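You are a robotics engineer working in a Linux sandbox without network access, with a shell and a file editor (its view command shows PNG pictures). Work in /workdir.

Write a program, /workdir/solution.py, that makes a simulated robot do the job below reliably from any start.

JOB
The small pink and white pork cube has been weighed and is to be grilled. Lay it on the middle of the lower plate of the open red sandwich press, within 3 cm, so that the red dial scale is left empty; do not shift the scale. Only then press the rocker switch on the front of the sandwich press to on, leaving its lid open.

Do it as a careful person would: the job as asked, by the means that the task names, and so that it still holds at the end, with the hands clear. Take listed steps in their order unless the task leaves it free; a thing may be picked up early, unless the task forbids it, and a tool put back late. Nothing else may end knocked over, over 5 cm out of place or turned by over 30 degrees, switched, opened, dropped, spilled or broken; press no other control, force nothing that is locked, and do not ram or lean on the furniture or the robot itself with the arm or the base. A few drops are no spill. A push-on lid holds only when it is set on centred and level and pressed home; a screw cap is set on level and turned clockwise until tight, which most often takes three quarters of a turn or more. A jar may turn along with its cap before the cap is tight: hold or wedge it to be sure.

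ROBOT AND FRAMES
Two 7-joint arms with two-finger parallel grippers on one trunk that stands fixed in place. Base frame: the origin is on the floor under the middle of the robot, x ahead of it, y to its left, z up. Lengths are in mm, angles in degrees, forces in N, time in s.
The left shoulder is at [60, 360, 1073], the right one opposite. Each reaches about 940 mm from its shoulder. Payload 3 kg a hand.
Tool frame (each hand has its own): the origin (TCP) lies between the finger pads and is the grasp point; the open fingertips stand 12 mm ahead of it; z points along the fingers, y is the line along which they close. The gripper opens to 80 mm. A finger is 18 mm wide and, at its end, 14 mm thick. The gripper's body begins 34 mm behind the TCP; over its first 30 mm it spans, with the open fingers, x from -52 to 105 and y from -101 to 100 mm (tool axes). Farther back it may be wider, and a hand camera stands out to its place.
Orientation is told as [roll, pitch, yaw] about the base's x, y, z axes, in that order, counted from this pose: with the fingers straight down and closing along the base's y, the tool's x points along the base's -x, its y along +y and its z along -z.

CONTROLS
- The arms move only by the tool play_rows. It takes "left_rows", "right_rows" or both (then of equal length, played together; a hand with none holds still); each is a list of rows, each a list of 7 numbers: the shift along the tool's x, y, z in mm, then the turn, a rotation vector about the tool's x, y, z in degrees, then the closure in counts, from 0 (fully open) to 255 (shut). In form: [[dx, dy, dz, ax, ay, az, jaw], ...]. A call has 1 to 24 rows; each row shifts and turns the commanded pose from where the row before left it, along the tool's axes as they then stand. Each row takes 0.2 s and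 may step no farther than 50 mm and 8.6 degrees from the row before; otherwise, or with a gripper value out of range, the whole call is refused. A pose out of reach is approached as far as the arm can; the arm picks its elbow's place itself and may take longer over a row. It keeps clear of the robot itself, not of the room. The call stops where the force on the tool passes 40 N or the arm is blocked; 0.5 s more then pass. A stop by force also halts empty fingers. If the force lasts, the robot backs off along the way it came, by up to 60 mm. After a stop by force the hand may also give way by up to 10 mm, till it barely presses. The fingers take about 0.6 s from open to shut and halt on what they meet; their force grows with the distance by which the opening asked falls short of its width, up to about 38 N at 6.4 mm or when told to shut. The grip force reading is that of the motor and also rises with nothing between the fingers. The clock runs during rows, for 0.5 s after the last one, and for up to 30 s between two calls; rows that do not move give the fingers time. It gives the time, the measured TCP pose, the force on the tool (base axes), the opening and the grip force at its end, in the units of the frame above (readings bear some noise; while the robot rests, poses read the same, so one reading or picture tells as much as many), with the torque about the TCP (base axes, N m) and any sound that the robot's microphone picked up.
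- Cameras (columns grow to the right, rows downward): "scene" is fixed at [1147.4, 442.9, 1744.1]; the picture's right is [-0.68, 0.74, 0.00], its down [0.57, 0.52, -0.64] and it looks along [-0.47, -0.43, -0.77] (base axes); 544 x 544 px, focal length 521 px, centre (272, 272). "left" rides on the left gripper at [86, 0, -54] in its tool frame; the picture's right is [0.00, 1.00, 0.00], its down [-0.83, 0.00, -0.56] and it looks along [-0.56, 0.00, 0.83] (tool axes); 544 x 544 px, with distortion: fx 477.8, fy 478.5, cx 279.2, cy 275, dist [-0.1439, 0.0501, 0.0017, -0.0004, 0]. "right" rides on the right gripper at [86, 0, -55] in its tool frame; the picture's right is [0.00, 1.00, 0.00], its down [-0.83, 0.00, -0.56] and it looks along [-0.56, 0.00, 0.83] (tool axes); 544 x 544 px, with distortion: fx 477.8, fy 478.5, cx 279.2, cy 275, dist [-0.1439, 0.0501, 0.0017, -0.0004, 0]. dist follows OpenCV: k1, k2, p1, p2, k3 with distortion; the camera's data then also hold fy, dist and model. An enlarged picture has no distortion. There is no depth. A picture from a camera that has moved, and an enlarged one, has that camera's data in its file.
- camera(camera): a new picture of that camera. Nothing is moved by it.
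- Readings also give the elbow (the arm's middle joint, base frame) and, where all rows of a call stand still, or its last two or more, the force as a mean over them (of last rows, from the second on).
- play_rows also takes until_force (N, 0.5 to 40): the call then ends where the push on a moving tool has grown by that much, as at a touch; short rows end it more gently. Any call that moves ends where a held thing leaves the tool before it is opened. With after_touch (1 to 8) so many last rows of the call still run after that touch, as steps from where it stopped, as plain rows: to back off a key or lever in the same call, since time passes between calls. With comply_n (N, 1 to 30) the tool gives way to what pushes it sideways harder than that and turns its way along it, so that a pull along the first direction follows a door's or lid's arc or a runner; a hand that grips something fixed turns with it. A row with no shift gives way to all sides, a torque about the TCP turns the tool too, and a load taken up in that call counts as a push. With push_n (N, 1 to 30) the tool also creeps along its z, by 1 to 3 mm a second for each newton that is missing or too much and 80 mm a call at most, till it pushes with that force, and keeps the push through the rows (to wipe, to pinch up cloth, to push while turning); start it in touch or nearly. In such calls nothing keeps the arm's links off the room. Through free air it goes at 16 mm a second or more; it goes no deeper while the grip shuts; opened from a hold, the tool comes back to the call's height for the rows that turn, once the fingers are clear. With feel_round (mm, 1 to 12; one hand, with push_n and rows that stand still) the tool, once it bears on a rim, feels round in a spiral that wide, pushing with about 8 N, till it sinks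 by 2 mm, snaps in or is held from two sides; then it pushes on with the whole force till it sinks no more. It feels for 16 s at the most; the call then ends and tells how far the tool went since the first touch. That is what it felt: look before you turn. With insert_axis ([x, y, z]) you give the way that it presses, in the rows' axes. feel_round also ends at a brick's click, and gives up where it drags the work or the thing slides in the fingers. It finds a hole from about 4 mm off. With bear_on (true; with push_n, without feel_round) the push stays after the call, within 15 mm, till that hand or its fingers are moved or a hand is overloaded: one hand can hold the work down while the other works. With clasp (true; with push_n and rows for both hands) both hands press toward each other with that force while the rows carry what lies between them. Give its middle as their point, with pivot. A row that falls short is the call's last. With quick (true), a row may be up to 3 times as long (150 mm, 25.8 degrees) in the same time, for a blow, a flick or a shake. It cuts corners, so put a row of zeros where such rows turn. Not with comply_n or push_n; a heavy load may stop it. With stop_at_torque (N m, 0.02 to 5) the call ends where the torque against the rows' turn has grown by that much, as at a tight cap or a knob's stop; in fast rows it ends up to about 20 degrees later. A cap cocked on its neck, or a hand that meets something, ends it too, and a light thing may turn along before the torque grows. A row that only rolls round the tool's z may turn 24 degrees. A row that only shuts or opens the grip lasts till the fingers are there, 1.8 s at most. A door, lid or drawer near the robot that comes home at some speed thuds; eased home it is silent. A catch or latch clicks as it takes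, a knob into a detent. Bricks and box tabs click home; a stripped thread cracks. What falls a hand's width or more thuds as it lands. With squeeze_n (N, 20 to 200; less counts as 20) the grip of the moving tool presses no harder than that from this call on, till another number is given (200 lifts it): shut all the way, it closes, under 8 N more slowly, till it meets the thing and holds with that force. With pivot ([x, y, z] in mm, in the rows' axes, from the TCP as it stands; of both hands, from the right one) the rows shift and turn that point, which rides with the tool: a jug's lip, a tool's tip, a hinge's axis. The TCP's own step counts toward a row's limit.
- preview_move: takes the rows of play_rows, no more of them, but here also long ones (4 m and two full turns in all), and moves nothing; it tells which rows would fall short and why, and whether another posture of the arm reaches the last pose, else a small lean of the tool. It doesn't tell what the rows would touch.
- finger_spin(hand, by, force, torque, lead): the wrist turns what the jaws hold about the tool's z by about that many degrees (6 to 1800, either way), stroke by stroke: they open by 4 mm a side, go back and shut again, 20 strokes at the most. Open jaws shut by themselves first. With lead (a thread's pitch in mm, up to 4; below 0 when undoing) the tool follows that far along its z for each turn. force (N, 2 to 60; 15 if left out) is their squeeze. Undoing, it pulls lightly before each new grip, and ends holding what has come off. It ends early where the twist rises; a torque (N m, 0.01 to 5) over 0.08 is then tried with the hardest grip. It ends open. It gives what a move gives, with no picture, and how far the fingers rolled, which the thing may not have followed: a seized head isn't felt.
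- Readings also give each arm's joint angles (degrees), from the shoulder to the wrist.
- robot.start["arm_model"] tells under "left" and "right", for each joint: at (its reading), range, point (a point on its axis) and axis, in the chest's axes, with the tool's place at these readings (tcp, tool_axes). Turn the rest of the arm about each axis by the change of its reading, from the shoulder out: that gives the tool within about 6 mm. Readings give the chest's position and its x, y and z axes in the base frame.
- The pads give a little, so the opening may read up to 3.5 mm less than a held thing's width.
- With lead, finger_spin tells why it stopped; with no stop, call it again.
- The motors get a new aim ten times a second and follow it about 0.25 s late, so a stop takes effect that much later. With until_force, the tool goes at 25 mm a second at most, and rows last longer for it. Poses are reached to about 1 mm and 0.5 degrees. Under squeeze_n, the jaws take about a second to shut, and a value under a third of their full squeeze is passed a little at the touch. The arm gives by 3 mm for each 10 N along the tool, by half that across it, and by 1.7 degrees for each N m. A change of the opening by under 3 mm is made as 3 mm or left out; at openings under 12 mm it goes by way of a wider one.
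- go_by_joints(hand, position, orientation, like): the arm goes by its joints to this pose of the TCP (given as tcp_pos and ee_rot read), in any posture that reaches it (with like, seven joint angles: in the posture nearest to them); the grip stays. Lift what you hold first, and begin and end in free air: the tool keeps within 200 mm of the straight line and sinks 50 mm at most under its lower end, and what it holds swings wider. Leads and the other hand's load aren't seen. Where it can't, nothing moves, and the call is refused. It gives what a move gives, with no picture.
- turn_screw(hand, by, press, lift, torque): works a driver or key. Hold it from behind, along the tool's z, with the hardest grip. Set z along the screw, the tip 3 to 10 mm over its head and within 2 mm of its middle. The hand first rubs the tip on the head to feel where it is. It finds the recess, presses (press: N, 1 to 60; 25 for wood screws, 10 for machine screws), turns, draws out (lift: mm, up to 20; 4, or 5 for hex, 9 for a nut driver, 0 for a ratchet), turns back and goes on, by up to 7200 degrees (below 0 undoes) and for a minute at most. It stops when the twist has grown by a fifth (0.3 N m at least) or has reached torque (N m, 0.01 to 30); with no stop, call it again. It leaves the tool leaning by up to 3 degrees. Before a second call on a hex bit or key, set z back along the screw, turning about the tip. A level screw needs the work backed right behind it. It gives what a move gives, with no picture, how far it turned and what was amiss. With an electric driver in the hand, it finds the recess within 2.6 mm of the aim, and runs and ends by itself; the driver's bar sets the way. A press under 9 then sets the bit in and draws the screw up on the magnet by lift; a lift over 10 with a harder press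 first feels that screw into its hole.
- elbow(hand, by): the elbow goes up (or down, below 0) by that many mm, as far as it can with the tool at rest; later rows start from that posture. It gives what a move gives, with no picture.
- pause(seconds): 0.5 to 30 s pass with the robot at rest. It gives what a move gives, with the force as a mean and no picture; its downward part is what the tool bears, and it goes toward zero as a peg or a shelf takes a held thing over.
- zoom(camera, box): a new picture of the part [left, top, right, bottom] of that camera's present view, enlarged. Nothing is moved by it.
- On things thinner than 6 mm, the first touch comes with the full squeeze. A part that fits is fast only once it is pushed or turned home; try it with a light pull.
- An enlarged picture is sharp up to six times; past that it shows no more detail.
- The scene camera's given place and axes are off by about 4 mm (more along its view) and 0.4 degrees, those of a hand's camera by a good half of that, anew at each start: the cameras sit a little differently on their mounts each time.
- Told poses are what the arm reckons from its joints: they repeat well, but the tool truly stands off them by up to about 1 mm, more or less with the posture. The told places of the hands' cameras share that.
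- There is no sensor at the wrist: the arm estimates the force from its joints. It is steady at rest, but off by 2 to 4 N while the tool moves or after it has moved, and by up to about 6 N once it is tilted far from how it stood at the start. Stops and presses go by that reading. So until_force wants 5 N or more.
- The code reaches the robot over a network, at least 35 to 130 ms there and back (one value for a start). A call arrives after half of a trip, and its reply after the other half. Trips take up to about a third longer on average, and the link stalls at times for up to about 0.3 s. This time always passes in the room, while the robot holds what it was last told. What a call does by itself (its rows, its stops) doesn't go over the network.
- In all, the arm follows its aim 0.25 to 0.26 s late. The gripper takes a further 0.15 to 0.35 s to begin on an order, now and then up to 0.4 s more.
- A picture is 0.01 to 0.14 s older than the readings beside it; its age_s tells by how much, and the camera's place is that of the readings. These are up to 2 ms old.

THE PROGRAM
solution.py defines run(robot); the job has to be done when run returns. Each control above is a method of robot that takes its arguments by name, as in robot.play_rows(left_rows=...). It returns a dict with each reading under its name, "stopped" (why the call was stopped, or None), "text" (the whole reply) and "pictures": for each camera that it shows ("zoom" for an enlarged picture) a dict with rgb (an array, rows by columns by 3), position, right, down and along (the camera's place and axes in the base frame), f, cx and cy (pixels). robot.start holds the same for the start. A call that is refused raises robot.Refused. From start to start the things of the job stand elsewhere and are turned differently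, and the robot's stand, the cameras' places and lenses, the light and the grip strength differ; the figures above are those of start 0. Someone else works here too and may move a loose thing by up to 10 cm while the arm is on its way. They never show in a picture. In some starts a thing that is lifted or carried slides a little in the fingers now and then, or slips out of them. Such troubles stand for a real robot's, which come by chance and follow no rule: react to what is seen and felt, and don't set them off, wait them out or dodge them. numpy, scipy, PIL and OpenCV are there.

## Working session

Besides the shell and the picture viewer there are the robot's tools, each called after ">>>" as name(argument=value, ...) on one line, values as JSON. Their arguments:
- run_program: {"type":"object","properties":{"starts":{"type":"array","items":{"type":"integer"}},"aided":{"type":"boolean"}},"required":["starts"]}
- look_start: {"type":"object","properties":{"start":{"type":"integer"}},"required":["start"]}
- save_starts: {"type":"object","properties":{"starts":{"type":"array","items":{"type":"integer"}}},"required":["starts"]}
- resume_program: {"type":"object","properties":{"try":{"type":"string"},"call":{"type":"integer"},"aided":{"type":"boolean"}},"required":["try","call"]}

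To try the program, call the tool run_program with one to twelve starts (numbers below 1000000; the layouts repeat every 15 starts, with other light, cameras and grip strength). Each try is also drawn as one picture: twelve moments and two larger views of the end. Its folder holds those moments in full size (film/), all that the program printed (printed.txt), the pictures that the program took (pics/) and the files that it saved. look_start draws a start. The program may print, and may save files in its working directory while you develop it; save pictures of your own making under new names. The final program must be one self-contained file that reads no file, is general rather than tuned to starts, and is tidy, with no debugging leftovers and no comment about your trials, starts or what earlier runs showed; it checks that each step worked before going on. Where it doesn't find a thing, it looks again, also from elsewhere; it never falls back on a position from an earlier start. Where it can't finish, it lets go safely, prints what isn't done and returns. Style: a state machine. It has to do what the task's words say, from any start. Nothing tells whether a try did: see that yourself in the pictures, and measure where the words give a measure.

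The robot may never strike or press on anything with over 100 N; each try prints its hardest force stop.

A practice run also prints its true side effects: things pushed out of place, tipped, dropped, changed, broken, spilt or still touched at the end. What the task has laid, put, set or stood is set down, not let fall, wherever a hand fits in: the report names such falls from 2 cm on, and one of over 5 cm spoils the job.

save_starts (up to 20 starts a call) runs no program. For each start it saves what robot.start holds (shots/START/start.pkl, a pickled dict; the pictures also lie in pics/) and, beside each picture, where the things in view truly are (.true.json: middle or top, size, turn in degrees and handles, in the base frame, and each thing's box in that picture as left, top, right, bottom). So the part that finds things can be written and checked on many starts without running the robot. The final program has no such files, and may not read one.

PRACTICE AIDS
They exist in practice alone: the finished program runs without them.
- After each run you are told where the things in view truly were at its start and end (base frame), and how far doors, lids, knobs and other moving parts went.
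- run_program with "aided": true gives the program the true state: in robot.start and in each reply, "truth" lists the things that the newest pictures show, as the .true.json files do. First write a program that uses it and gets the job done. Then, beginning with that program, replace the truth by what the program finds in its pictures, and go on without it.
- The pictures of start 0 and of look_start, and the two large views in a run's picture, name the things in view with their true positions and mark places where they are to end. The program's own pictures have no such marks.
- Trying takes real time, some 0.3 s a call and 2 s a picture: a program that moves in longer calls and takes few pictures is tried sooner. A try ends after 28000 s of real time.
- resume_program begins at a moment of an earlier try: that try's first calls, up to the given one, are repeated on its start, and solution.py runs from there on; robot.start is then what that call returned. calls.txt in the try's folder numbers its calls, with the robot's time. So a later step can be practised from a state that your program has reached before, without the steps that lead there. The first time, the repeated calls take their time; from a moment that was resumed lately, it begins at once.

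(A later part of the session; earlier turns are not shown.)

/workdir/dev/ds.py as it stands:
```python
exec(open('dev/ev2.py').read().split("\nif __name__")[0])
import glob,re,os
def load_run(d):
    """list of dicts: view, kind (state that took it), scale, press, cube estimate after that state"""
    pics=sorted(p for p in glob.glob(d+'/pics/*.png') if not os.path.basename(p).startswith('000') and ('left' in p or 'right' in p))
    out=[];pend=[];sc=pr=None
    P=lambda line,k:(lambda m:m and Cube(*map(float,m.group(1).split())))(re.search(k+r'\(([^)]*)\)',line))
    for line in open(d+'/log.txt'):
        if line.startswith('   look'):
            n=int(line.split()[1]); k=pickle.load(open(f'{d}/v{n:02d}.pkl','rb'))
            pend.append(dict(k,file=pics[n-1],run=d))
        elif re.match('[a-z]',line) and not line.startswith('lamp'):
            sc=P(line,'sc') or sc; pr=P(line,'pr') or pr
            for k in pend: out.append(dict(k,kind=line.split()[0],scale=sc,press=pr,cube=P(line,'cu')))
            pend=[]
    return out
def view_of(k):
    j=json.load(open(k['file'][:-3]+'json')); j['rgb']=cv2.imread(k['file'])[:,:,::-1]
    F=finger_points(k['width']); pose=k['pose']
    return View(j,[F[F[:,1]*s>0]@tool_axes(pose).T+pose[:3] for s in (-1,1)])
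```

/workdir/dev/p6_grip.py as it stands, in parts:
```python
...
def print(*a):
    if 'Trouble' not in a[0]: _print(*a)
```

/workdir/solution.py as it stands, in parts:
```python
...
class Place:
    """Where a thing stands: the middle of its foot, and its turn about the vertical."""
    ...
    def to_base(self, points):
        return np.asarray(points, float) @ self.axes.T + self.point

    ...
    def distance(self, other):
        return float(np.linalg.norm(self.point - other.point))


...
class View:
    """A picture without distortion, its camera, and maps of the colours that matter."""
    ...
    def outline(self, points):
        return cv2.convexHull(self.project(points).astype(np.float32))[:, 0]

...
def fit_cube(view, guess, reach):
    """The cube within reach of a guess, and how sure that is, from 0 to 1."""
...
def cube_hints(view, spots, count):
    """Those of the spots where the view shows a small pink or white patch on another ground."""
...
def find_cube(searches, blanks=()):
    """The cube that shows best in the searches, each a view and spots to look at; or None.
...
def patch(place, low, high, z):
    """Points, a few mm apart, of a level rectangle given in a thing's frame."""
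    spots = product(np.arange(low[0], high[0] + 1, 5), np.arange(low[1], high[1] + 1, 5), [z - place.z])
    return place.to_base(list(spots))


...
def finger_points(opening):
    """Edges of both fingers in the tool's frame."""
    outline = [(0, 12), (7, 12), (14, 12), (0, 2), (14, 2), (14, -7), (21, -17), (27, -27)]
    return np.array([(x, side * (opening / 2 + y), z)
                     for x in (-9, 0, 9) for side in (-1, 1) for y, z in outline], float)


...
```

View /workdir/dev/v.jpg

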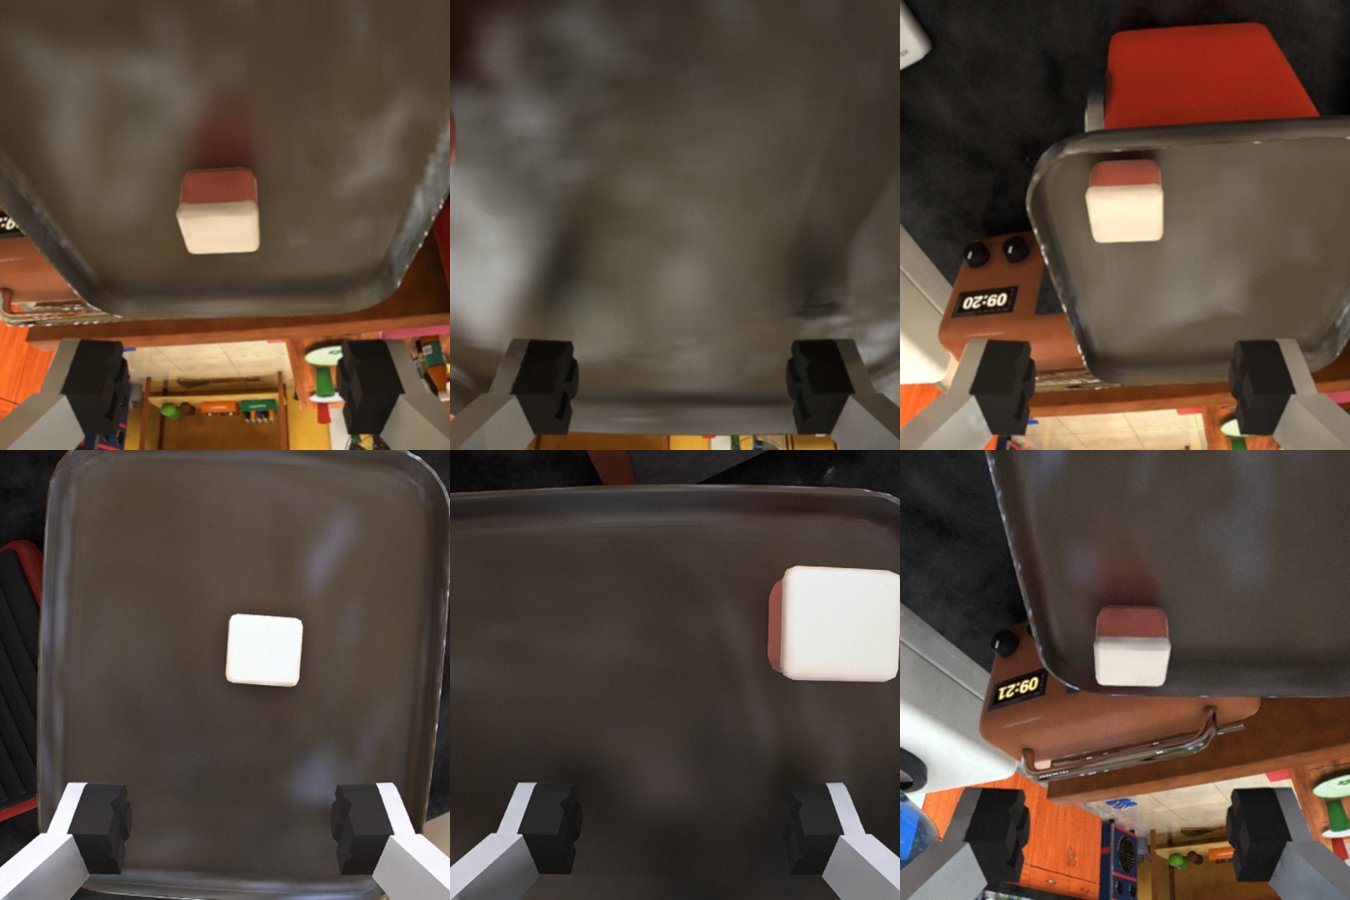

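View /workdir/runs/017_start143/film.png

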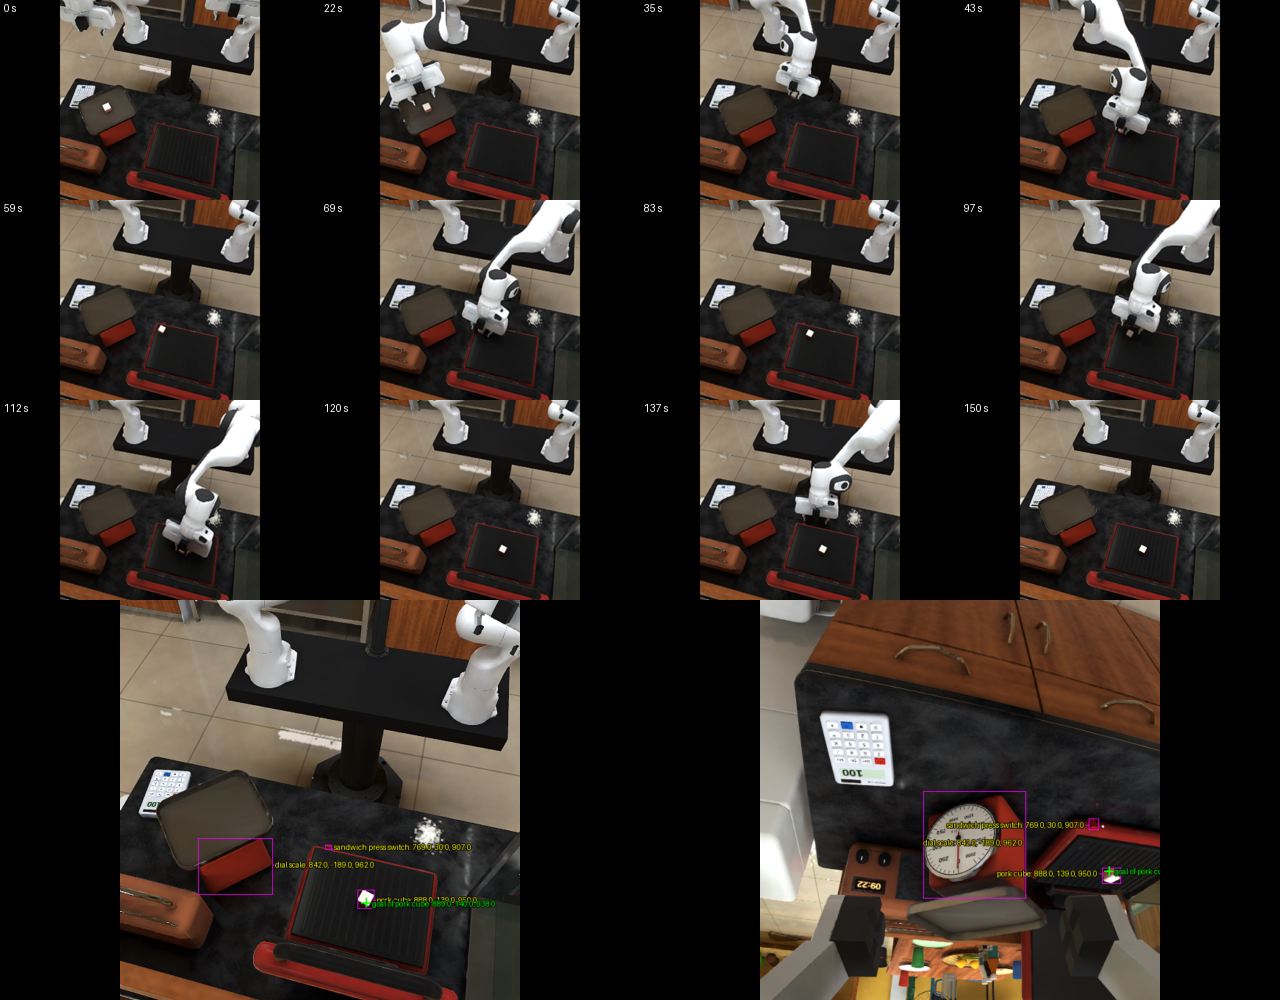

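>>> run_program(starts=[149,150,151,152,153,154,155,156,157,158,159,160])

```text
start 149: the program ran to its end; ended at 79 s after 39 calls; force stops 0; side effects: none; picture: runs/018_start149/film.png
truly, at the start (base frame, mm): pork cube middle [804.0, -125.0, 1093.0], turned -18.0 degrees; second sandwich press plate top [839.0, 140.0, 938.0], turned -90.0 degrees; sandwich press switch middle [719.0, 30.0, 908.0], turned to -7.0 degrees (shut -7.0, open 7.0); dial scale middle [806.0, -126.0, 962.0], turned 72.0 degrees; scale pan middle [804.0, -125.0, 1080.0], slid to 0.2 (shut -3.0, open 24.0)
truly, at the end (base frame, mm): pork cube middle [839.0, 140.0, 950.0], turned -16.0 degrees; second sandwich press plate top [839.0, 140.0, 938.0], turned -90.0 degrees; sandwich press switch middle [719.0, 30.0, 907.0], turned to 7.0 degrees (shut -7.0, open 7.0); dial scale middle [806.0, -126.0, 962.0], turned 72.0 degrees
truly, parts that move: sandwich press switch turns from -7 (shut) to 7 (open) degrees: -7 at the start, -7 to 7 on the way, 7 at the end; scale pan slides from -3 (shut) to 24 (open) mm: 0.2 at the start, 0 to 0.2 on the way, 0 at the end; sandwich press plate turns from 0 (shut) to 100 (open) degrees: 100 at the start, 100 to 100 on the way, 100 at the end; game drawer slides from 0 (shut) to 370 (open) mm: 0 at the start, 0 to 0 on the way, 0 at the end; radio volume knob turns from 0 (shut) to 270 (open) degrees: 0 at the start, 0 to 0 on the way, 0 at the end; radio tuning knob turns from 0 (shut) to 270 (open) degrees: 0 at the start, 0 to 0 on the way, 0 at the end; battery drawer slides from 0 (shut) to 370 (open) mm: 0 at the start, 0 to 0 on the way, 0 at the end; right cake case door slides from 0 (shut) to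 240 (open) mm: 0 at the start, 0 to 0 on the way, 0 at the end
Done: the cube lies on the middle of the plate and the press is on.

start 150: the program ran to its end; ended at 156 s after 77 calls; force stops 0; side effects: none; picture: runs/018_start150/film.png
truly, at the start (base frame, mm): pork cube middle [844.0, -229.0, 1093.0], turned -36.0 degrees; second sandwich press plate top [889.0, 140.0, 938.0], turned -90.0 degrees; sandwich press switch middle [769.0, 30.0, 908.0], turned to -7.0 degrees (shut -7.0, open 7.0); dial scale middle [846.0, -231.0, 962.0], turned 54.0 degrees; scale pan middle [844.0, -229.0, 1080.0], slid to 0.2 (shut -3.0, open 24.0)
truly, at the end (base frame, mm): pork cube middle [886.0, 136.0, 950.0], turned 5.0 degrees; second sandwich press plate top [889.0, 140.0, 938.0], turned -90.0 degrees; sandwich press switch middle [769.0, 29.0, 907.0], turned to 7.0 degrees (shut -7.0, open 7.0); dial scale middle [846.0, -231.0, 962.0], turned 54.0 degrees
truly, parts that move: sandwich press switch turns from -7 (shut) to 7 (open) degrees: -7 at the start, -7 to 7 on the way, 7 at the end; scale pan slides from -3 (shut) to 24 (open) mm: 0.2 at the start, 0 to 0.3 on the way, 0 at the end; radio volume knob turns from 0 (shut) to 270 (open) degrees: 0 at the start, 0 to 0 on the way, 0 at the end; radio tuning knob turns from 0 (shut) to 270 (open) degrees: 0 at the start, 0 to 0 on the way, 0 at the end; battery drawer slides from 0 (shut) to 370 (open) mm: 0 at the start, 0 to 0 on the way, 0 at the end; sandwich press plate turns from 0 (shut) to 100 (open) degrees: 100 at the start, 100 to 100 on the way, 100 at the end; game drawer slides from 0 (shut) to 370 (open) mm: 0 at the start, 0 to 0 on the way, 0 at the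 end; right cake case door slides from 0 (shut) to 240 (open) mm: 0 at the start, 0 to 0 on the way, 0 at the end
Trouble in 'carry': the right arm was stopped: stopped in row 11 (right hand): the held thing left the tool; the commanded pose is now the measured one.
Trouble in 'carry': the left arm was stopped: stopped in row 4 (left hand): the held thing left the tool; the commanded pose is now the measured one.
Done: the cube lies on the middle of the plate and the press is on.

start 151: the program ran to its end; ended at 81 s after 40 calls; force stops 0; side effects: none; picture: runs/018_start151/film.png
truly, at the start (base frame, mm): pork cube middle [692.0, -161.0, 1093.0], turned -21.0 degrees; second sandwich press plate top [889.0, 140.0, 938.0], turned -90.0 degrees; sandwich press switch middle [769.0, 30.0, 908.0], turned to -7.0 degrees (shut -7.0, open 7.0); dial scale middle [694.0, -162.0, 962.0], turned 69.0 degrees; scale pan middle [692.0, -161.0, 1080.0], slid to 0.2 (shut -3.0, open 24.0)
truly, at the end (base frame, mm): pork cube middle [899.0, 135.0, 950.0], turned -15.0 degrees; second sandwich press plate top [889.0, 140.0, 938.0], turned -90.0 degrees; sandwich press switch middle [769.0, 30.0, 907.0], turned to 7.0 degrees (shut -7.0, open 7.0); dial scale middle [694.0, -162.0, 962.0], turned 69.0 degrees; scale pan middle [692.0, -161.0, 1081.0], slid to 0.0 (shut -3.0, open 24.0)
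truly, parts that move: sandwich press switch turns from -7 (shut) to 7 (open) degrees: -7 at the start, -7 to 7 on the way, 7 at the end; scale pan slides from -3 (shut) to 24 (open) mm: 0.2 at the start, 0 to 0.3 on the way, 0 at the end; radio volume knob turns from 0 (shut) to 270 (open) degrees: 0 at the start, 0 to 0 on the way, 0 at the end; radio tuning knob turns from 0 (shut) to 270 (open) degrees: 0 at the start, 0 to 0 on the way, 0 at the end; battery drawer slides from 0 (shut) to 370 (open) mm: 0 at the start, 0 to 0 on the way, 0 at the end; game drawer slides from 0 (shut) to 370 (open) mm: 0 at the start, 0 to 0 on the way, 0 at the end; sandwich press plate turns from 0 (shut) to 100 (open) degrees: 100 at the start, 100 to 100 on the way, 100 at the end; right cake case door slides from 0 (shut) to 240 (open) mm: 0 at the start, 0 to 0 on the way, 0 at the end
Done: the cube lies on the middle of the plate and the press is on.

start 152: the program ran to its end; ended at 217 s after 101 calls; force stops 0; side effects: none; picture: runs/018_start152/film.png
truly, at the start (base frame, mm): pork cube middle [701.0, -183.0, 1093.0], turned -170.0 degrees; second sandwich press plate top [839.0, 190.0, 938.0], turned -90.0 degrees; sandwich press switch middle [719.0, 80.0, 908.0], turned to -7.0 degrees (shut -7.0, open 7.0); dial scale middle [699.0, -183.0, 962.0], turned -80.0 degrees; scale pan middle [701.0, -183.0, 1080.0], slid to 0.2 (shut -3.0, open 24.0); sandwich press middle [856.0, 190.0, 914.0], turned -90.0 degrees
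truly, at the end (base frame, mm): pork cube middle [838.0, 194.0, 950.0], turned -172.0 degrees; second sandwich press plate top [839.0, 190.0, 938.0], turned -90.0 degrees; sandwich press switch middle [719.0, 80.0, 907.0], turned to 7.0 degrees (shut -7.0, open 7.0); dial scale middle [699.0, -183.0, 962.0], turned -80.0 degrees; scale pan middle [701.0, -183.0, 1081.0], slid to 0.0 (shut -3.0, open 24.0)
truly, parts that move: sandwich press switch turns from -7 (shut) to 7 (open) degrees: -7 at the start, -7 to 7 on the way, 7 at the end; scale pan slides from -3 (shut) to 24 (open) mm: 0.2 at the start, 0 to 0.3 on the way, 0 at the end; radio volume knob turns from 0 (shut) to 270 (open) degrees: 0 at the start, 0 to 0 on the way, 0 at the end; radio tuning knob turns from 0 (shut) to 270 (open) degrees: 0 at the start, 0 to 0 on the way, 0 at the end; battery drawer slides from 0 (shut) to 370 (open) mm: 0 at the start, 0 to 0 on the way, 0 at the end; sandwich press plate turns from 0 (shut) to 100 (open) degrees: 100 at the start, 100 to 100 on the way, 100 at the end; game drawer slides from 0 (shut) to 370 (open) mm: 0 at the start, 0 to 0 on the way, 0 at the end; right cake case door slides from 0 (shut) to 240 (open) mm: 0 at the start, 0 to 0 on the way, 0 at the end
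Trouble in 'carry': the left arm was stopped: stopped in row 4 (left hand): the held thing left the tool; the commanded pose is now the measured one.
Trouble in 'grasp': the cube isn't between the fingers.
Trouble in 'grasp': the cube isn't between the fingers.
Trouble in 'carry': the left arm was stopped: stopped in row 3 (left hand): the held thing left the tool; the commanded pose is now the measured one.
Done: the cube lies on the middle of the plate and the press is on.

start 153: the program ran to its end; ended at 182 s after 81 calls; force stops 0; side effects: none; picture: runs/018_start153/film.png
truly, at the start (base frame, mm): pork cube middle [746.0, -190.0, 1093.0], turned -178.0 degrees; second sandwich press plate top [889.0, 140.0, 938.0], turned -90.0 degrees; sandwich press switch middle [769.0, 30.0, 908.0], turned to -7.0 degrees (shut -7.0, open 7.0); dial scale middle [743.0, -190.0, 962.0], turned -88.0 degrees; scale pan middle [746.0, -190.0, 1080.0], slid to 0.2 (shut -3.0, open 24.0); right cake case door middle [838.0, 520.0, 1060.0], slid to 0.0 (shut 0.0, open 240.0); steamed cake middle [955.0, 450.0, 1070.0], turned -90.0 degrees
truly, at the end (base frame, mm): pork cube middle [893.0, 140.0, 950.0], turned 165.0 degrees; second sandwich press plate top [889.0, 140.0, 938.0], turned -90.0 degrees; sandwich press switch middle [769.0, 30.0, 907.0], turned to 7.0 degrees (shut -7.0, open 7.0); dial scale middle [743.0, -190.0, 962.0], turned -88.0 degrees; scale pan middle [746.0, -190.0, 1081.0], slid to 0.0 (shut -3.0, open 24.0)
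truly, parts that move: sandwich press switch turns from -7 (shut) to 7 (open) degrees: -7 at the start, -7 to 7 on the way, 7 at the end; scale pan slides from -3 (shut) to 24 (open) mm: 0.2 at the start, 0 to 0.2 on the way, 0 at the end; right cake case door slides from 0 (shut) to 240 (open) mm: 0 at the start, 0 to 0 on the way, 0 at the end; radio volume knob turns from 0 (shut) to 270 (open) degrees: 0 at the start, 0 to 0 on the way, 0 at the end; radio tuning knob turns from 0 (shut) to 270 (open) degrees: 0 at the start, 0 to 0 on the way, 0 at the end; battery drawer slides from 0 (shut) to 370 (open) mm: 0 at the start, 0 to 0 on the way, 0 at the end; game drawer slides from 0 (shut) to 370 (open) mm: 0 at the start, 0 to 0 on the way, 0 at the end; sandwich press plate turns from 0 (shut) to 100 (open) degrees: 100 at the start, 100 to 100 on the way, 100 at the end
Trouble in 'grasp': the cube isn't between the fingers.
Done: the cube lies on the middle of the plate and the press is on.

start 154: the program ran to its end; ended at 88 s after 44 calls; force stops 0; side effects: none; picture: runs/018_start154/film.png
truly, at the start (base frame, mm): pork cube middle [826.0, -110.0, 1093.0], turned -106.0 degrees; second sandwich press plate top [889.0, 190.0, 938.0], turned -90.0 degrees; sandwich press switch middle [769.0, 80.0, 908.0], turned to -7.0 degrees (shut -7.0, open 7.0); dial scale middle [825.0, -113.0, 962.0], turned -16.0 degrees; scale pan middle [826.0, -110.0, 1080.0], slid to 0.2 (shut -3.0, open 24.0)
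truly, at the end (base frame, mm): pork cube middle [890.0, 191.0, 950.0], turned -102.0 degrees; second sandwich press plate top [889.0, 190.0, 938.0], turned -90.0 degrees; sandwich press switch middle [769.0, 80.0, 907.0], turned to 7.0 degrees (shut -7.0, open 7.0); dial scale middle [825.0, -113.0, 962.0], turned -16.0 degrees
truly, parts that move: sandwich press switch turns from -7 (shut) to 7 (open) degrees: -7 at the start, -7 to 7 on the way, 7 at the end; scale pan slides from -3 (shut) to 24 (open) mm: 0.2 at the start, 0 to 0.2 on the way, 0 at the end; sandwich press plate turns from 0 (shut) to 100 (open) degrees: 100 at the start, 100 to 100 on the way, 100 at the end; radio volume knob turns from 0 (shut) to 270 (open) degrees: 0 at the start, 0 to 0 on the way, 0 at the end; radio tuning knob turns from 0 (shut) to 270 (open) degrees: 0 at the start, 0 to 0 on the way, 0 at the end; battery drawer slides from 0 (shut) to 370 (open) mm: 0 at the start, 0 to 0 on the way, 0 at the end; game drawer slides from 0 (shut) to 370 (open) mm: 0 at the start, 0 to 0 on the way, 0 at the end; receipt drawer slides from 0 (shut) to 370 (open) mm: 0 at the start, 0 to 0 on the way, 0 at the end
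Done: the cube lies on the middle of the plate and the press is on.

start 155: the program ran to its end; ended at 88 s after 43 calls; force stops 0; side effects: none; picture: runs/018_start155/film.png
truly, at the start (base frame, mm): pork cube middle [657.0, -267.0, 1093.0], turned -44.0 degrees; second sandwich press plate top [839.0, 90.0, 938.0], turned -90.0 degrees; sandwich press switch middle [719.0, -20.0, 908.0], turned to -7.0 degrees (shut -7.0, open 7.0); dial scale middle [659.0, -269.0, 962.0], turned 47.0 degrees; scale pan middle [657.0, -267.0, 1080.0], slid to 0.2 (shut -3.0, open 24.0); calculator middle [660.0, -470.0, 890.0], turned -80.0 degrees
truly, at the end (base frame, mm): pork cube middle [840.0, 91.0, 950.0], turned 1.0 degrees; second sandwich press plate top [839.0, 90.0, 938.0], turned -90.0 degrees; sandwich press switch middle [719.0, -20.0, 907.0], turned to 7.0 degrees (shut -7.0, open 7.0); dial scale middle [659.0, -269.0, 962.0], turned 46.0 degrees; scale pan middle [657.0, -267.0, 1081.0], slid to 0.0 (shut -3.0, open 24.0)
truly, parts that move: sandwich press switch turns from -7 (shut) to 7 (open) degrees: -7 at the start, -7 to 7 on the way, 7 at the end; scale pan slides from -3 (shut) to 24 (open) mm: 0.2 at the start, 0 to 0.3 on the way, 0 at the end; radio volume knob turns from 0 (shut) to 270 (open) degrees: 0 at the start, 0 to 0 on the way, 0 at the end; radio tuning knob turns from 0 (shut) to 270 (open) degrees: 0 at the start, 0 to 0 on the way, 0 at the end; battery drawer slides from 0 (shut) to 370 (open) mm: 0 at the start, 0 to 0 on the way, 0 at the end; sandwich press plate turns from 0 (shut) to 100 (open) degrees: 100 at the start, 100 to 100 on the way, 100 at the end; game drawer slides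 from 0 (shut) to 370 (open) mm: 0 at the start, 0 to 0 on the way, 0 at the end; receipt drawer slides from 0 (shut) to 370 (open) mm: 0 at the start, 0 to 0 on the way, 0 at the end
Done: the cube lies on the middle of the plate and the press is on.

start 156: the program ran to its end; ended at 130 s after 62 calls; force stops 0; side effects: none; picture: runs/018_start156/film.png
truly, at the start (base frame, mm): pork cube middle [777.0, -84.0, 1093.0], turned 64.0 degrees; second sandwich press plate top [839.0, 190.0, 938.0], turned -90.0 degrees; sandwich press switch middle [719.0, 80.0, 908.0], turned to -7.0 degrees (shut -7.0, open 7.0); dial scale middle [778.0, -82.0, 962.0], turned 154.0 degrees; scale pan middle [777.0, -84.0, 1080.0], slid to 0.2 (shut -3.0, open 24.0); calculator middle [660.0, -370.0, 890.0], turned -80.0 degrees; right cake case door middle [788.0, 570.0, 1060.0], slid to 0.0 (shut 0.0, open 240.0)
truly, at the end (base frame, mm): pork cube middle [838.0, 190.0, 950.0], turned 78.0 degrees; second sandwich press plate top [839.0, 190.0, 938.0], turned -90.0 degrees; sandwich press switch middle [719.0, 80.0, 907.0], turned to 7.0 degrees (shut -7.0, open 7.0); dial scale middle [778.0, -82.0, 962.0], turned 154.0 degrees
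truly, parts that move: sandwich press switch turns from -7 (shut) to 7 (open) degrees: -7 at the start, -7 to 7 on the way, 7 at the end; scale pan slides from -3 (shut) to 24 (open) mm: 0.2 at the start, 0 to 0.2 on the way, 0 at the end; right cake case door slides from 0 (shut) to 240 (open) mm: 0 at the start, 0 to 0 on the way, 0 at the end; sandwich press plate turns from 0 (shut) to 100 (open) degrees: 100 at the start, 100 to 100 on the way, 100 at the end; radio volume knob turns from 0 (shut) to 270 (open) degrees: 0 at the start, 0 to 0 on the way, 0 at the end; radio tuning knob turns from 0 (shut) to 270 (open) degrees: 0 at the start, 0 to 0 on the way, 0 at the end; game drawer slides from 0 (shut) to 370 (open) mm: 0 at the start, 0 to 0 on the way, 0 at the end; battery drawer slides from 0 (shut) to 370 (open) mm: 0 at the start, 0 to 0 on the way, 0 at the end
Trouble in 'carry': the left arm was stopped: stopped in row 4 (left hand): the held thing left the tool; the commanded pose is now the measured one.
Done: the cube lies on the middle of the plate and the press is on.

start 157: the program ran to its end; ended at 130 s after 59 calls; force stops 0; side effects: none; picture: runs/018_start157/film.png
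truly, at the start (base frame, mm): pork cube middle [824.0, -159.0, 1093.0], turned -96.0 degrees; second sandwich press plate top [839.0, 140.0, 938.0], turned -90.0 degrees; sandwich press switch middle [719.0, 30.0, 908.0], turned to -7.0 degrees (shut -7.0, open 7.0); dial scale middle [824.0, -162.0, 962.0], turned -6.0 degrees; scale pan middle [824.0, -159.0, 1080.0], slid to 0.2 (shut -3.0, open 24.0); right cake case door middle [788.0, 520.0, 1060.0], slid to 0.0 (shut 0.0, open 240.0)
truly, at the end (base frame, mm): pork cube middle [839.0, 139.0, 950.0], turned -126.0 degrees; second sandwich press plate top [839.0, 140.0, 938.0], turned -90.0 degrees; sandwich press switch middle [719.0, 30.0, 907.0], turned to 7.0 degrees (shut -7.0, open 7.0); dial scale middle [824.0, -162.0, 962.0], turned -6.0 degrees
truly, parts that move: sandwich press switch turns from -7 (shut) to 7 (open) degrees: -7 at the start, -7 to 7 on the way, 7 at the end; scale pan slides from -3 (shut) to 24 (open) mm: 0.2 at the start, 0 to 0.3 on the way, 0 at the end; right cake case door slides from 0 (shut) to 240 (open) mm: 0 at the start, 0 to 0 on the way, 0 at the end; radio volume knob turns from 0 (shut) to 270 (open) degrees: 0 at the start, 0 to 0 on the way, 0 at the end; radio tuning knob turns from 0 (shut) to 270 (open) degrees: 0 at the start, 0 to 0 on the way, 0 at the end; sandwich press plate turns from 0 (shut) to 100 (open) degrees: 100 at the start, 100 to 100 on the way, 100 at the end; battery drawer slides from 0 (shut) to 370 (open) mm: 0 at the start, 0 to 0 on the way, 0 at the end; game drawer slides from 0 (shut) to 370 (open) mm: 0 at the start, 0 to 0 on the way, 0 at the end
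Done: the cube lies on the middle of the plate and the press is on.

start 158: the program ran to its end; ended at 140 s after 61 calls; force stops 0; side effects: none; picture: runs/018_start158/film.png
truly, at the start (base frame, mm): pork cube middle [844.0, -187.0, 1093.0], turned -137.0 degrees; second sandwich press plate top [889.0, 140.0, 938.0], turned -90.0 degrees; sandwich press switch middle [769.0, 30.0, 908.0], turned to -7.0 degrees (shut -7.0, open 7.0); dial scale middle [842.0, -189.0, 962.0], turned -47.0 degrees
truly, at the end (base frame, mm): pork cube middle [887.0, 143.0, 950.0], turned -104.0 degrees; second sandwich press plate top [889.0, 140.0, 938.0], turned -90.0 degrees; sandwich press switch middle [769.0, 30.0, 907.0], turned to 7.0 degrees (shut -7.0, open 7.0); dial scale middle [842.0, -189.0, 962.0], turned -47.0 degrees
truly, parts that move: sandwich press switch turns from -7 (shut) to 7 (open) degrees: -7 at the start, -7 to 7 on the way, 7 at the end; scale pan slides from -3 (shut) to 24 (open) mm: 0.2 at the start, 0 to 0.2 on the way, 0 at the end; radio volume knob turns from 0 (shut) to 270 (open) degrees: 0 at the start, 0 to 0 on the way, 0 at the end; radio tuning knob turns from 0 (shut) to 270 (open) degrees: 0 at the start, 0 to 0 on the way, 0 at the end; sandwich press plate turns from 0 (shut) to 100 (open) degrees: 100 at the start, 100 to 100 on the way, 100 at the end; battery drawer slides from 0 (shut) to 370 (open) mm: 0 at the start, 0 to 0 on the way, 0 at the end; game drawer slides from 0 (shut) to 370 (open) mm: 0 at the start, 0 to 0 on the way, 0 at the end; receipt drawer slides from 0 (shut) to 370 (open) mm: 0 at the start, 0 to 0 on the way, 0 at the end
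Done: the cube lies on the middle of the plate and the press is on.

start 159: the program ran to its end; ended at 79 s after 40 calls; force stops 0; side effects: none; picture: runs/018_start159/film.png
truly, at the start (base frame, mm): pork cube middle [638.0, -159.0, 1093.0], turned -90.0 degrees; second sandwich press plate top [839.0, 190.0, 938.0], turned -90.0 degrees; sandwich press switch middle [719.0, 80.0, 908.0], turned to -7.0 degrees (shut -7.0, open 7.0); dial scale middle [638.0, -162.0, 962.0], turned 0.0 degrees; scale pan middle [638.0, -159.0, 1080.0], slid to 0.2 (shut -3.0, open 24.0)
truly, at the end (base frame, mm): pork cube middle [835.0, 190.0, 950.0], turned -102.0 degrees; second sandwich press plate top [839.0, 190.0, 938.0], turned -90.0 degrees; sandwich press switch middle [719.0, 80.0, 907.0], turned to 7.0 degrees (shut -7.0, open 7.0); dial scale middle [638.0, -162.0, 962.0], turned 0.0 degrees; scale pan middle [638.0, -159.0, 1081.0], slid to 0.0 (shut -3.0, open 24.0)
truly, parts that move: sandwich press switch turns from -7 (shut) to 7 (open) degrees: -7 at the start, -7 to 7 on the way, 7 at the end; scale pan slides from -3 (shut) to 24 (open) mm: 0.2 at the start, 0 to 0.2 on the way, 0 at the end; radio volume knob turns from 0 (shut) to 270 (open) degrees: 0 at the start, 0 to 0 on the way, 0 at the end; radio tuning knob turns from 0 (shut) to 270 (open) degrees: 0 at the start, 0 to 0 on the way, 0 at the end; battery drawer slides from 0 (shut) to 370 (open) mm: 0 at the start, 0 to 0 on the way, 0 at the end; sandwich press plate turns from 0 (shut) to 100 (open) degrees: 100 at the start, 100 to 100 on the way, 100 at the end; game drawer slides from 0 (shut) to 370 (open) mm: 0 at the start, 0 to 0 on the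 way, 0 at the end; right cake case door slides from 0 (shut) to 240 (open) mm: 0 at the start, 0 to 0 on the way, 0 at the end
Done: the cube lies on the middle of the plate and the press is on.

start 160: the program ran to its end; ended at 87 s after 43 calls; force stops 0; side effects: none; picture: runs/018_start160/film.png
truly, at the start (base frame, mm): pork cube middle [738.0, -133.0, 1093.0], turned -109.0 degrees; second sandwich press plate top [839.0, 140.0, 938.0], turned -90.0 degrees; sandwich press switch middle [719.0, 30.0, 908.0], turned to -7.0 degrees (shut -7.0, open 7.0); dial scale middle [737.0, -135.0, 962.0], turned -19.0 degrees; scale pan middle [738.0, -133.0, 1080.0], slid to 0.2 (shut -3.0, open 24.0); right cake case door middle [788.0, 520.0, 1060.0], slid to 0.0 (shut 0.0, open 240.0)
truly, at the end (base frame, mm): pork cube middle [840.0, 138.0, 950.0], turned -106.0 degrees; second sandwich press plate top [839.0, 140.0, 938.0], turned -90.0 degrees; sandwich press switch middle [719.0, 30.0, 907.0], turned to 7.0 degrees (shut -7.0, open 7.0); dial scale middle [737.0, -135.0, 962.0], turned -19.0 degrees; scale pan middle [738.0, -133.0, 1081.0], slid to 0.0 (shut -3.0, open 24.0)
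truly, parts that move: sandwich press switch turns from -7 (shut) to 7 (open) degrees: -7 at the start, -7 to 7 on the way, 7 at the end; scale pan slides from -3 (shut) to 24 (open) mm: 0.2 at the start, 0 to 0.2 on the way, 0 at the end; right cake case door slides from 0 (shut) to 240 (open) mm: 0 at the start, 0 to 0 on the way, 0 at the end; sandwich press plate turns from 0 (shut) to 100 (open) degrees: 100 at the start, 100 to 100 on the way, 100 at the end; radio volume knob turns from 0 (shut) to 270 (open) degrees: 0 at the start, 0 to 0 on the way, 0 at the end; radio tuning knob turns from 0 (shut) to 270 (open) degrees: 0 at the start, 0 to 0 on the way, 0 at the end; battery drawer slides from 0 (shut) to 370 (open) mm: 0 at the start, 0 to 0 on the way, 0 at the end; game drawer slides from 0 (shut) to 370 (open) mm: 0 at the start, 0 to 0 on the way, 0 at the end
Done: the cube lies on the middle of the plate and the press is on.
```

```bash
cd /workdir; ls runs/018_start152/pics | grep png | tr '\n' ' '; python3 - <<'E'
from PIL import Image, ImageDraw
import glob,os
fs=[f for f in sorted(glob.glob('runs/018_start152/pics/*.png')) if not os.path.basename(f).startswith('000')][:28]
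im=Image.new('RGB',(7*210,4*210))
for i,f in enumerate(fs):
    p=Image.open(f).convert('RGB').resize((210,210)); ImageDraw.Draw(p).text((3,3),os.path.basename(f),fill=(0,255,0)); im.paste(p,(210*(i%7),210*(i//7)))
im.save('dev/v.jpg',quality=88)
E
```

```text
000_left.png 000_right.png 000_scene.png 003_left.png 004_right.png 010_left.png 015_left.png 028_left.png 029_right.png 035_left.png 039_left.png 044_left.png 045_right.png 051_left.png 055_left.png 060_left.png 061_right.png 067_left.png 070_left.png 080_left.png 081_right.png 085_left.png 089_left.png 099_left.png 103_left.png 104_right.png 108_left.png 122_left.png 125_left.png 126_right.png 
```

View /workdir/dev/v.jpg

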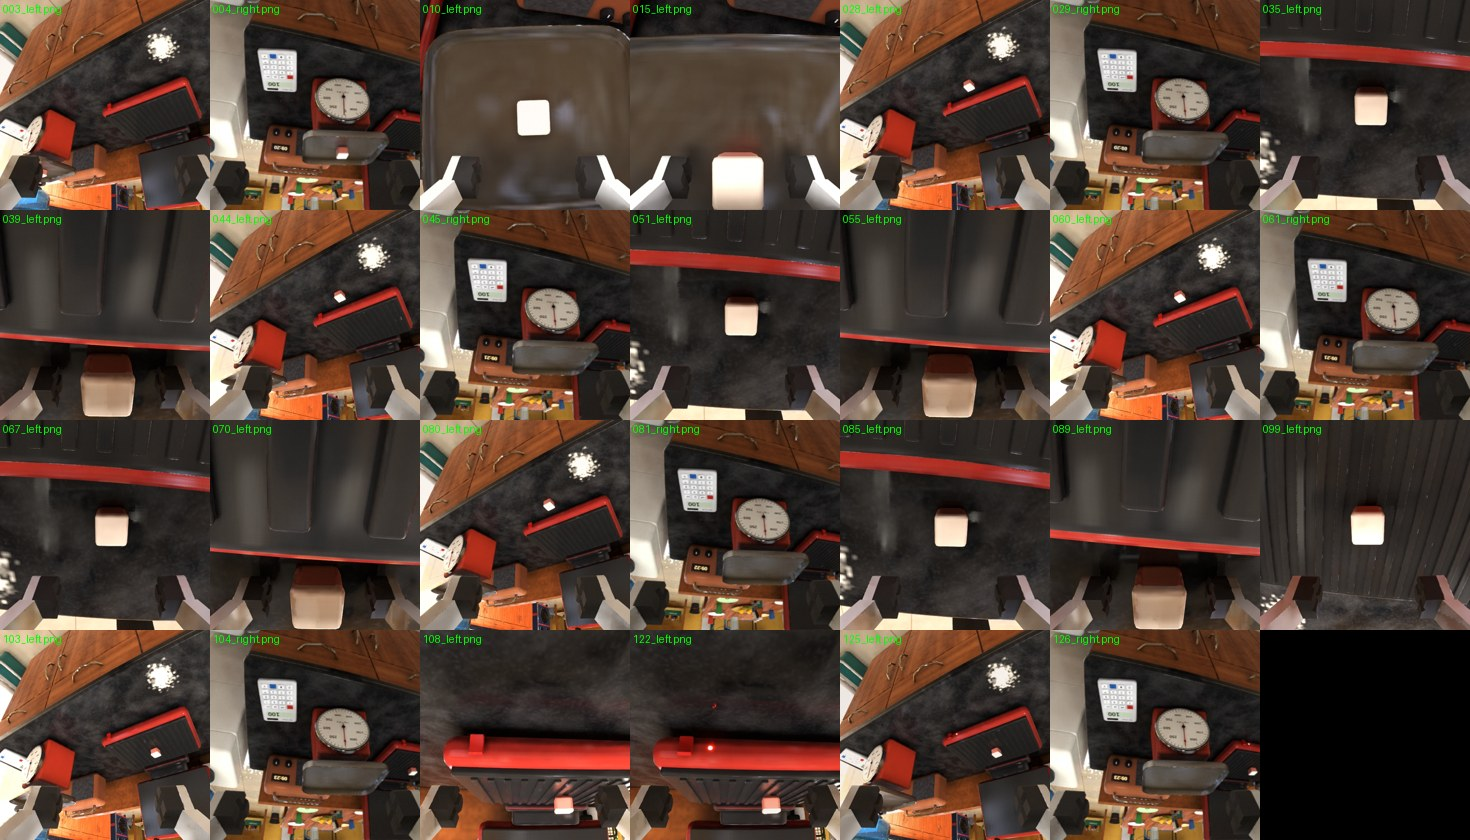

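```bash
cd /workdir; cat runs/018_start152/pics/039_left.json; echo; cat dev/c8.py; cat > dev/c9.py <<'E'
import sys, json, numpy as np, cv2
from PIL import Image
sys.path.insert(0,'.')
import solution as S
def load(f):
    d=json.load(open(f+'.json')); d['rgb']=np.array(Image.open(f+'.png').convert('RGB')); return d
def view(f,width=56):
    d=load(f)
    A=np.array([d['right'],d['down'],d['along']],float)
    T=np.array([[0,1,0],[-0.83,0,-0.56],[-0.56,0,0.83]]); T/=np.linalg.norm(T,axis=1,keepdims=True)
    R=A.T@T
    tcp=np.array(d['position'])-R@np.array([86,0,-54.5])
    fp=S.finger_points(width); f3=fp@R.T+tcp; l=fp[:,1]>0
    return S.View(d,(f3[l],f3[~l])),tcp
def near(v,p,reach):
    spots=S.patch(S.Place(*p,0),(-reach,-reach),(reach,reach),p[2]); return S.find_cube([(v,spots)]),spots
if __name__=='__main__':
  out=[]
  for a,b in (('035','039'),('051','055'),('067','070'),('085','089')):
    v,t=view(f'runs/018_start152/pics/{a}_left'); w,tcp=view(f'runs/018_start152/pics/{b}_left')
    c,_=near(v,np.r_[tcp[:2],880],60); print(a,c,tcp.round(1))
    s,spots=near(w,c.point,25); print(b,s, s and round(s.distance(c),1))
    im=w.rgb.astype(np.uint8).copy()
    for h in S.cube_hints(w,spots,5):
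        k,su=S.fit_cube(w,S.Place(*h,0),12); print('   hint',h.round(),k,round(su,2))
        cv2.polylines(im,[w.outline(k.to_base(S.CUBE_POINTS)).astype(np.int32)],True,(255,0,0),1)
    k,su=S.fit_cube(w,c,4); print('   at expected',k,round(su,2))
    cv2.polylines(im,[w.outline(c.to_base(S.CUBE_POINTS)).astype(np.int32)],True,(0,255,0),1)
    out.append(im[244:,100:444])
  Image.fromarray(np.hstack(out)).save('dev/v.jpg',quality=90)
E
python3 dev/c9.py
```

```text
{"position": [758.2, 180.3, 966.2], "right": [0.0793, -0.9968, 0.0007], "down": [-0.9086, -0.0721, 0.4113], "along": [-0.41, -0.0333, -0.9115], "f": 477.8, "cx": 279.2, "cy": 275.0, "fy": 478.5, "dist": [-0.1439, 0.0501, 0.0017, -0.0004, 0], "model": "radial", "age_s": 0.036}
exec(open('dev/ds.py').read())
ims=[];rows=[]
for d in sorted(sum((glob.glob('runs/'+a) for a in sys.argv[1:]),[])):
    for k in load_run(d):
        if k['kind']!='aim_at_cube' or not k['cube']: continue
        v=view_of(k); cu=k['cube']; H=cube_hints(v,patch(Place(*cu.point,0),(-60,-60),(60,60),cu.z),5)
        F=[fit_cube(v,Place(*h,0),12) for h in H]
        c,s=max(F,key=lambda f:f[1]) if F else (cu,0)
        rows.append((s,d,k,c,len(H)))
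rows.sort(key=lambda r:r[0]); print(len(rows),np.round([r[0] for r in rows[:30]],2))
for s,d,k,c,n in rows[:16]:
    v=view_of(k); u=cv2.cvtColor(np.clip(v.rgb,0,255).astype(np.uint8),cv2.COLOR_RGB2BGR)
    p=v.project(k['cube'].middle); h=35*v.focal[0]/v.depth(k['cube'].middle); z=-90/h
    M=np.array([[z,0,90-z*p[0]],[0,z,90-z*p[1]]]); cr=cv2.warpAffine(u,M,(180,180),flags=cv2.INTER_CUBIC)
    for pts,col in((CUBE_BODY,(0,255,0)),(CUBE_CAP,(255,200,0))):
        o=v.outline(pts@c.body_axes.T+c.middle)@M[:,:2].T+M[:,2]; cv2.polylines(cr,[o.round().astype(np.int32)],True,col,1)
    cv2.putText(cr,f'{d[-3:]} {os.path.basename(k["file"])[:3]} h{n} {s:.2f} m{cube_colour_match(v,c):.2f}',(2,12),0,.42,(0,255,255),1); ims.append(cr)
while len(ims)%8: ims.append(np.zeros_like(ims[0]))
cv2.imwrite('dev/v.jpg',np.vstack([np.hstack(ims[i:i+8]) for i in range(0,len(ims),8)]))
035 Cube(x=np.float64(683.7937544284603), y=np.float64(174.12105416956408), z=np.float64(880.0), yaw=np.float64(4.492799627866434), lean=0) [682.9 174.3 898. ]
039 Cube(x=np.float64(669.9875653490284), y=np.float64(173.19935838817966), z=np.float64(880.0), yaw=np.float64(1.6769235126915234), lean=0) 13.8
   hint [659. 174. 880.] Cube(x=np.float64(669.9875653490284), y=np.float64(173.19935838817966), z=np.float64(880.0), yaw=np.float64(1.6769235126915234), lean=0) 0.93
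   at expected Cube(x=np.float64(683.6588986936414), y=np.float64(173.95432967088354), z=np.float64(880.0), yaw=np.float64(5.383857566542069), lean=0) 0.89
051 Cube(x=np.float64(683.9215846125323), y=np.float64(174.3135129903541), z=np.float64(880.0), yaw=np.float64(5.027615321502838), lean=0) [682.9 174.9 897.3]
055 Cube(x=np.float64(671.2616519041082), y=np.float64(173.00224321750835), z=np.float64(880.0), yaw=np.float64(3.0184490569484934), lean=0) 12.7
   hint [659. 174. 880.] Cube(x=np.float64(671.2616519041082), y=np.float64(173.00224321750835), z=np.float64(880.0), yaw=np.float64(3.0184490569484934), lean=0) 0.9
   at expected Cube(x=np.float64(683.7878696383225), y=np.float64(174.1648613424411), z=np.float64(880.0), yaw=np.float64(3.7216084372821543), lean=0) 0.92
067 Cube(x=np.float64(683.7448077007334), y=np.float64(174.26525911446743), z=np.float64(880.0), yaw=np.float64(4.552400154717586), lean=0) [683.7 174.  896.7]
070 None None
   hint [659. 174. 880.] Cube(x=np.float64(670.1009763089484), y=np.float64(172.82147410894632), z=np.float64(880.0), yaw=np.float64(3.0638885490294596), lean=0) 0.0
   at expected Cube(x=np.float64(684.0395589771996), y=np.float64(173.9821060255336), z=np.float64(880.0), yaw=np.float64(185.595729990054), lean=90) 0.95
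085 Cube(x=np.float64(679.517626975303), y=np.float64(173.96067002200803), z=np.float64(880.0), yaw=np.float64(96.12637955295212), lean=0) [679.7 174.9 897. ]
089 Cube(x=np.float64(680.0422406973875), y=np.float64(174.0926121650604), z=np.float64(880.0), yaw=np.float64(185.6843498258673), lean=90) 0.5
   hint [660. 174. 880.] Cube(x=np.float64(680.0422406973875), y=np.float64(174.0926121650604), z=np.float64(880.0), yaw=np.float64(185.6843498258673), lean=90) 0.96
   at expected Cube(x=np.float64(679.7118065325326), y=np.float64(174.056430971288), z=np.float64(880.0), yaw=np.float64(7.026176837306594), lean=0) 0.91
```

View /workdir/dev/v.jpg

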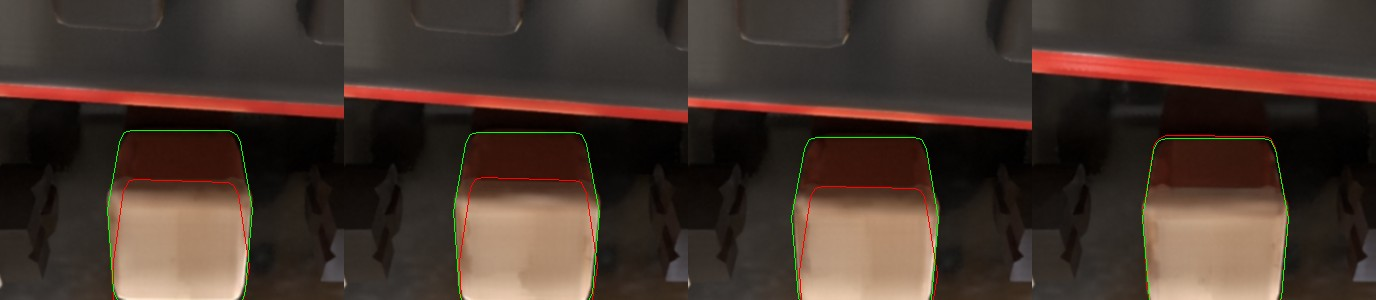

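```bash
cd /workdir; cat dev/ds.py | head -60; cat dev/p5_log.py; ls runs | sed 's/_start.*//' | uniq -c | tr '\n' ' '; nproc
```

```text
exec(open('dev/ev2.py').read().split("\nif __name__")[0])
import glob,re,os
def load_run(d):
    """list of dicts: view, kind (state that took it), scale, press, cube estimate after that state"""
    pics=sorted(p for p in glob.glob(d+'/pics/*.png') if not os.path.basename(p).startswith('000') and ('left' in p or 'right' in p))
    out=[];pend=[];sc=pr=None
    P=lambda line,k:(lambda m:m and Cube(*map(float,m.group(1).split())))(re.search(k+r'\(([^)]*)\)',line))
    for line in open(d+'/log.txt'):
        if line.startswith('   look'):
            n=int(line.split()[1]); k=pickle.load(open(f'{d}/v{n:02d}.pkl','rb'))
            pend.append(dict(k,file=pics[n-1],run=d))
        elif re.match('[a-z]',line) and not line.startswith('lamp'):
            sc=P(line,'sc') or sc; pr=P(line,'pr') or pr
            for k in pend: out.append(dict(k,kind=line.split()[0],scale=sc,press=pr,cube=P(line,'cu')))
            pend=[]
    return out
def view_of(k):
    j=json.load(open(k['file'][:-3]+'json')); j['rgb']=cv2.imread(k['file'])[:,:,::-1]
    F=finger_points(k['width']); pose=k['pose']
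    return View(j,[F[F[:,1]*s>0]@tool_axes(pose).T+pose[:3] for s in (-1,1)])


# DEV LOGGING
import time as _time, pickle as _pickle
def _f(p): return None if p is None else '(' + ' '.join('%.0f' % v for v in (vars(p).values() if isinstance(p, Place) else p)) + ')'
def _wrap_state(name):
    f = getattr(Job, name)
    def g(self):
        try:
            return f(self)
        finally:
            a = self.arm
            extra = ''
            if name == 'survey': extra = f'sc{_f(self.scale)} pr{_f(self.press)} cu{_f(self.cube)}'
            elif name == 'approach_cube': extra = f'{self.transfer and (self.transfer.hand, _f(self.transfer.pick), _f(self.transfer.place))}'
            elif name == 'aim_at_cube': extra = f'cu{_f(self.cube)}'
            elif name in ('approach_rocker', 'press_rocker'): extra = f'pr{_f(self.press)} on={self.switched_on}'
            elif a: extra = f'w={a.width}'
            _log.write(f'{name} {extra}\n'); _log.flush()
    g.__name__ = name
    setattr(Job, name, g)
_log = open('log.txt', 'w')
for _n in 'survey approach_cube aim_at_cube grasp carry set_down put_back approach_rocker press_rocker recover give_up'.split(): _wrap_state(_n)
_read = Arm.read
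def _read2(self, reply):
    _read(self, reply)
    _log.write(f"   t={reply['t']} {self.hand[0]} {np.round(self.pose,1).tolist()} q={np.round(self.joints).astype(int).tolist()} w={self.width} F={reply[self.hand+'_wrist_force']} {reply['stopped'] or ''} {[l for l in reply['text'].splitlines() if 'heard' in l] or ''}\n")
Arm.read = _read2
_look = Arm.look
_count = [0]
def _look2(self):
    v = _look(self); _count[0] += 1
    w = copy.copy(v); w.rgb = v.rgb.astype(np.float16); w.red = v.red.astype(np.float16)
    _pickle.dump({'pose': self.pose, 'width': self.width, 'hand': self.hand}, open(f'v{_count[0]:02d}.pkl', 'wb'))
    _log.write(f'   look {_count[0]} {self.hand}\n')
    return v
Arm.look = _look2
_fit_cube = fit_cube
def fit_cube(view, guess, reach):
    c, s = _fit_cube(view, guess, reach)
    if s > 0.45: _log.write(f'      cube {_f(c)} {s:.2f}\n')
    return c, s
_inspect = Job.inspect_front
def _inspect2(self):
    v = _inspect(self); lamp = self.press.to_base(LAMP_SPOT); per = v.focal[0] / v.depth(lamp); near = np.zeros_like(v.free)
    cv2.circle(near, v.project(lamp).round().astype(int).tolist(), int(11 * per), 1, -1)
    m = v.rgb.min(axis=2)[near & v.free > 0]
    _log.write(f'lamp max {m.max():.0f} area {(m > 200).sum() / per ** 2:.1f}\n')
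    return v
Job.inspect_front = _inspect2
      1 002       1 003      12 006      12 007       4 008       8 009      12 010       4 011       3 012       3 013       3 014      12 015       3 016      12 017      12 018 2
```

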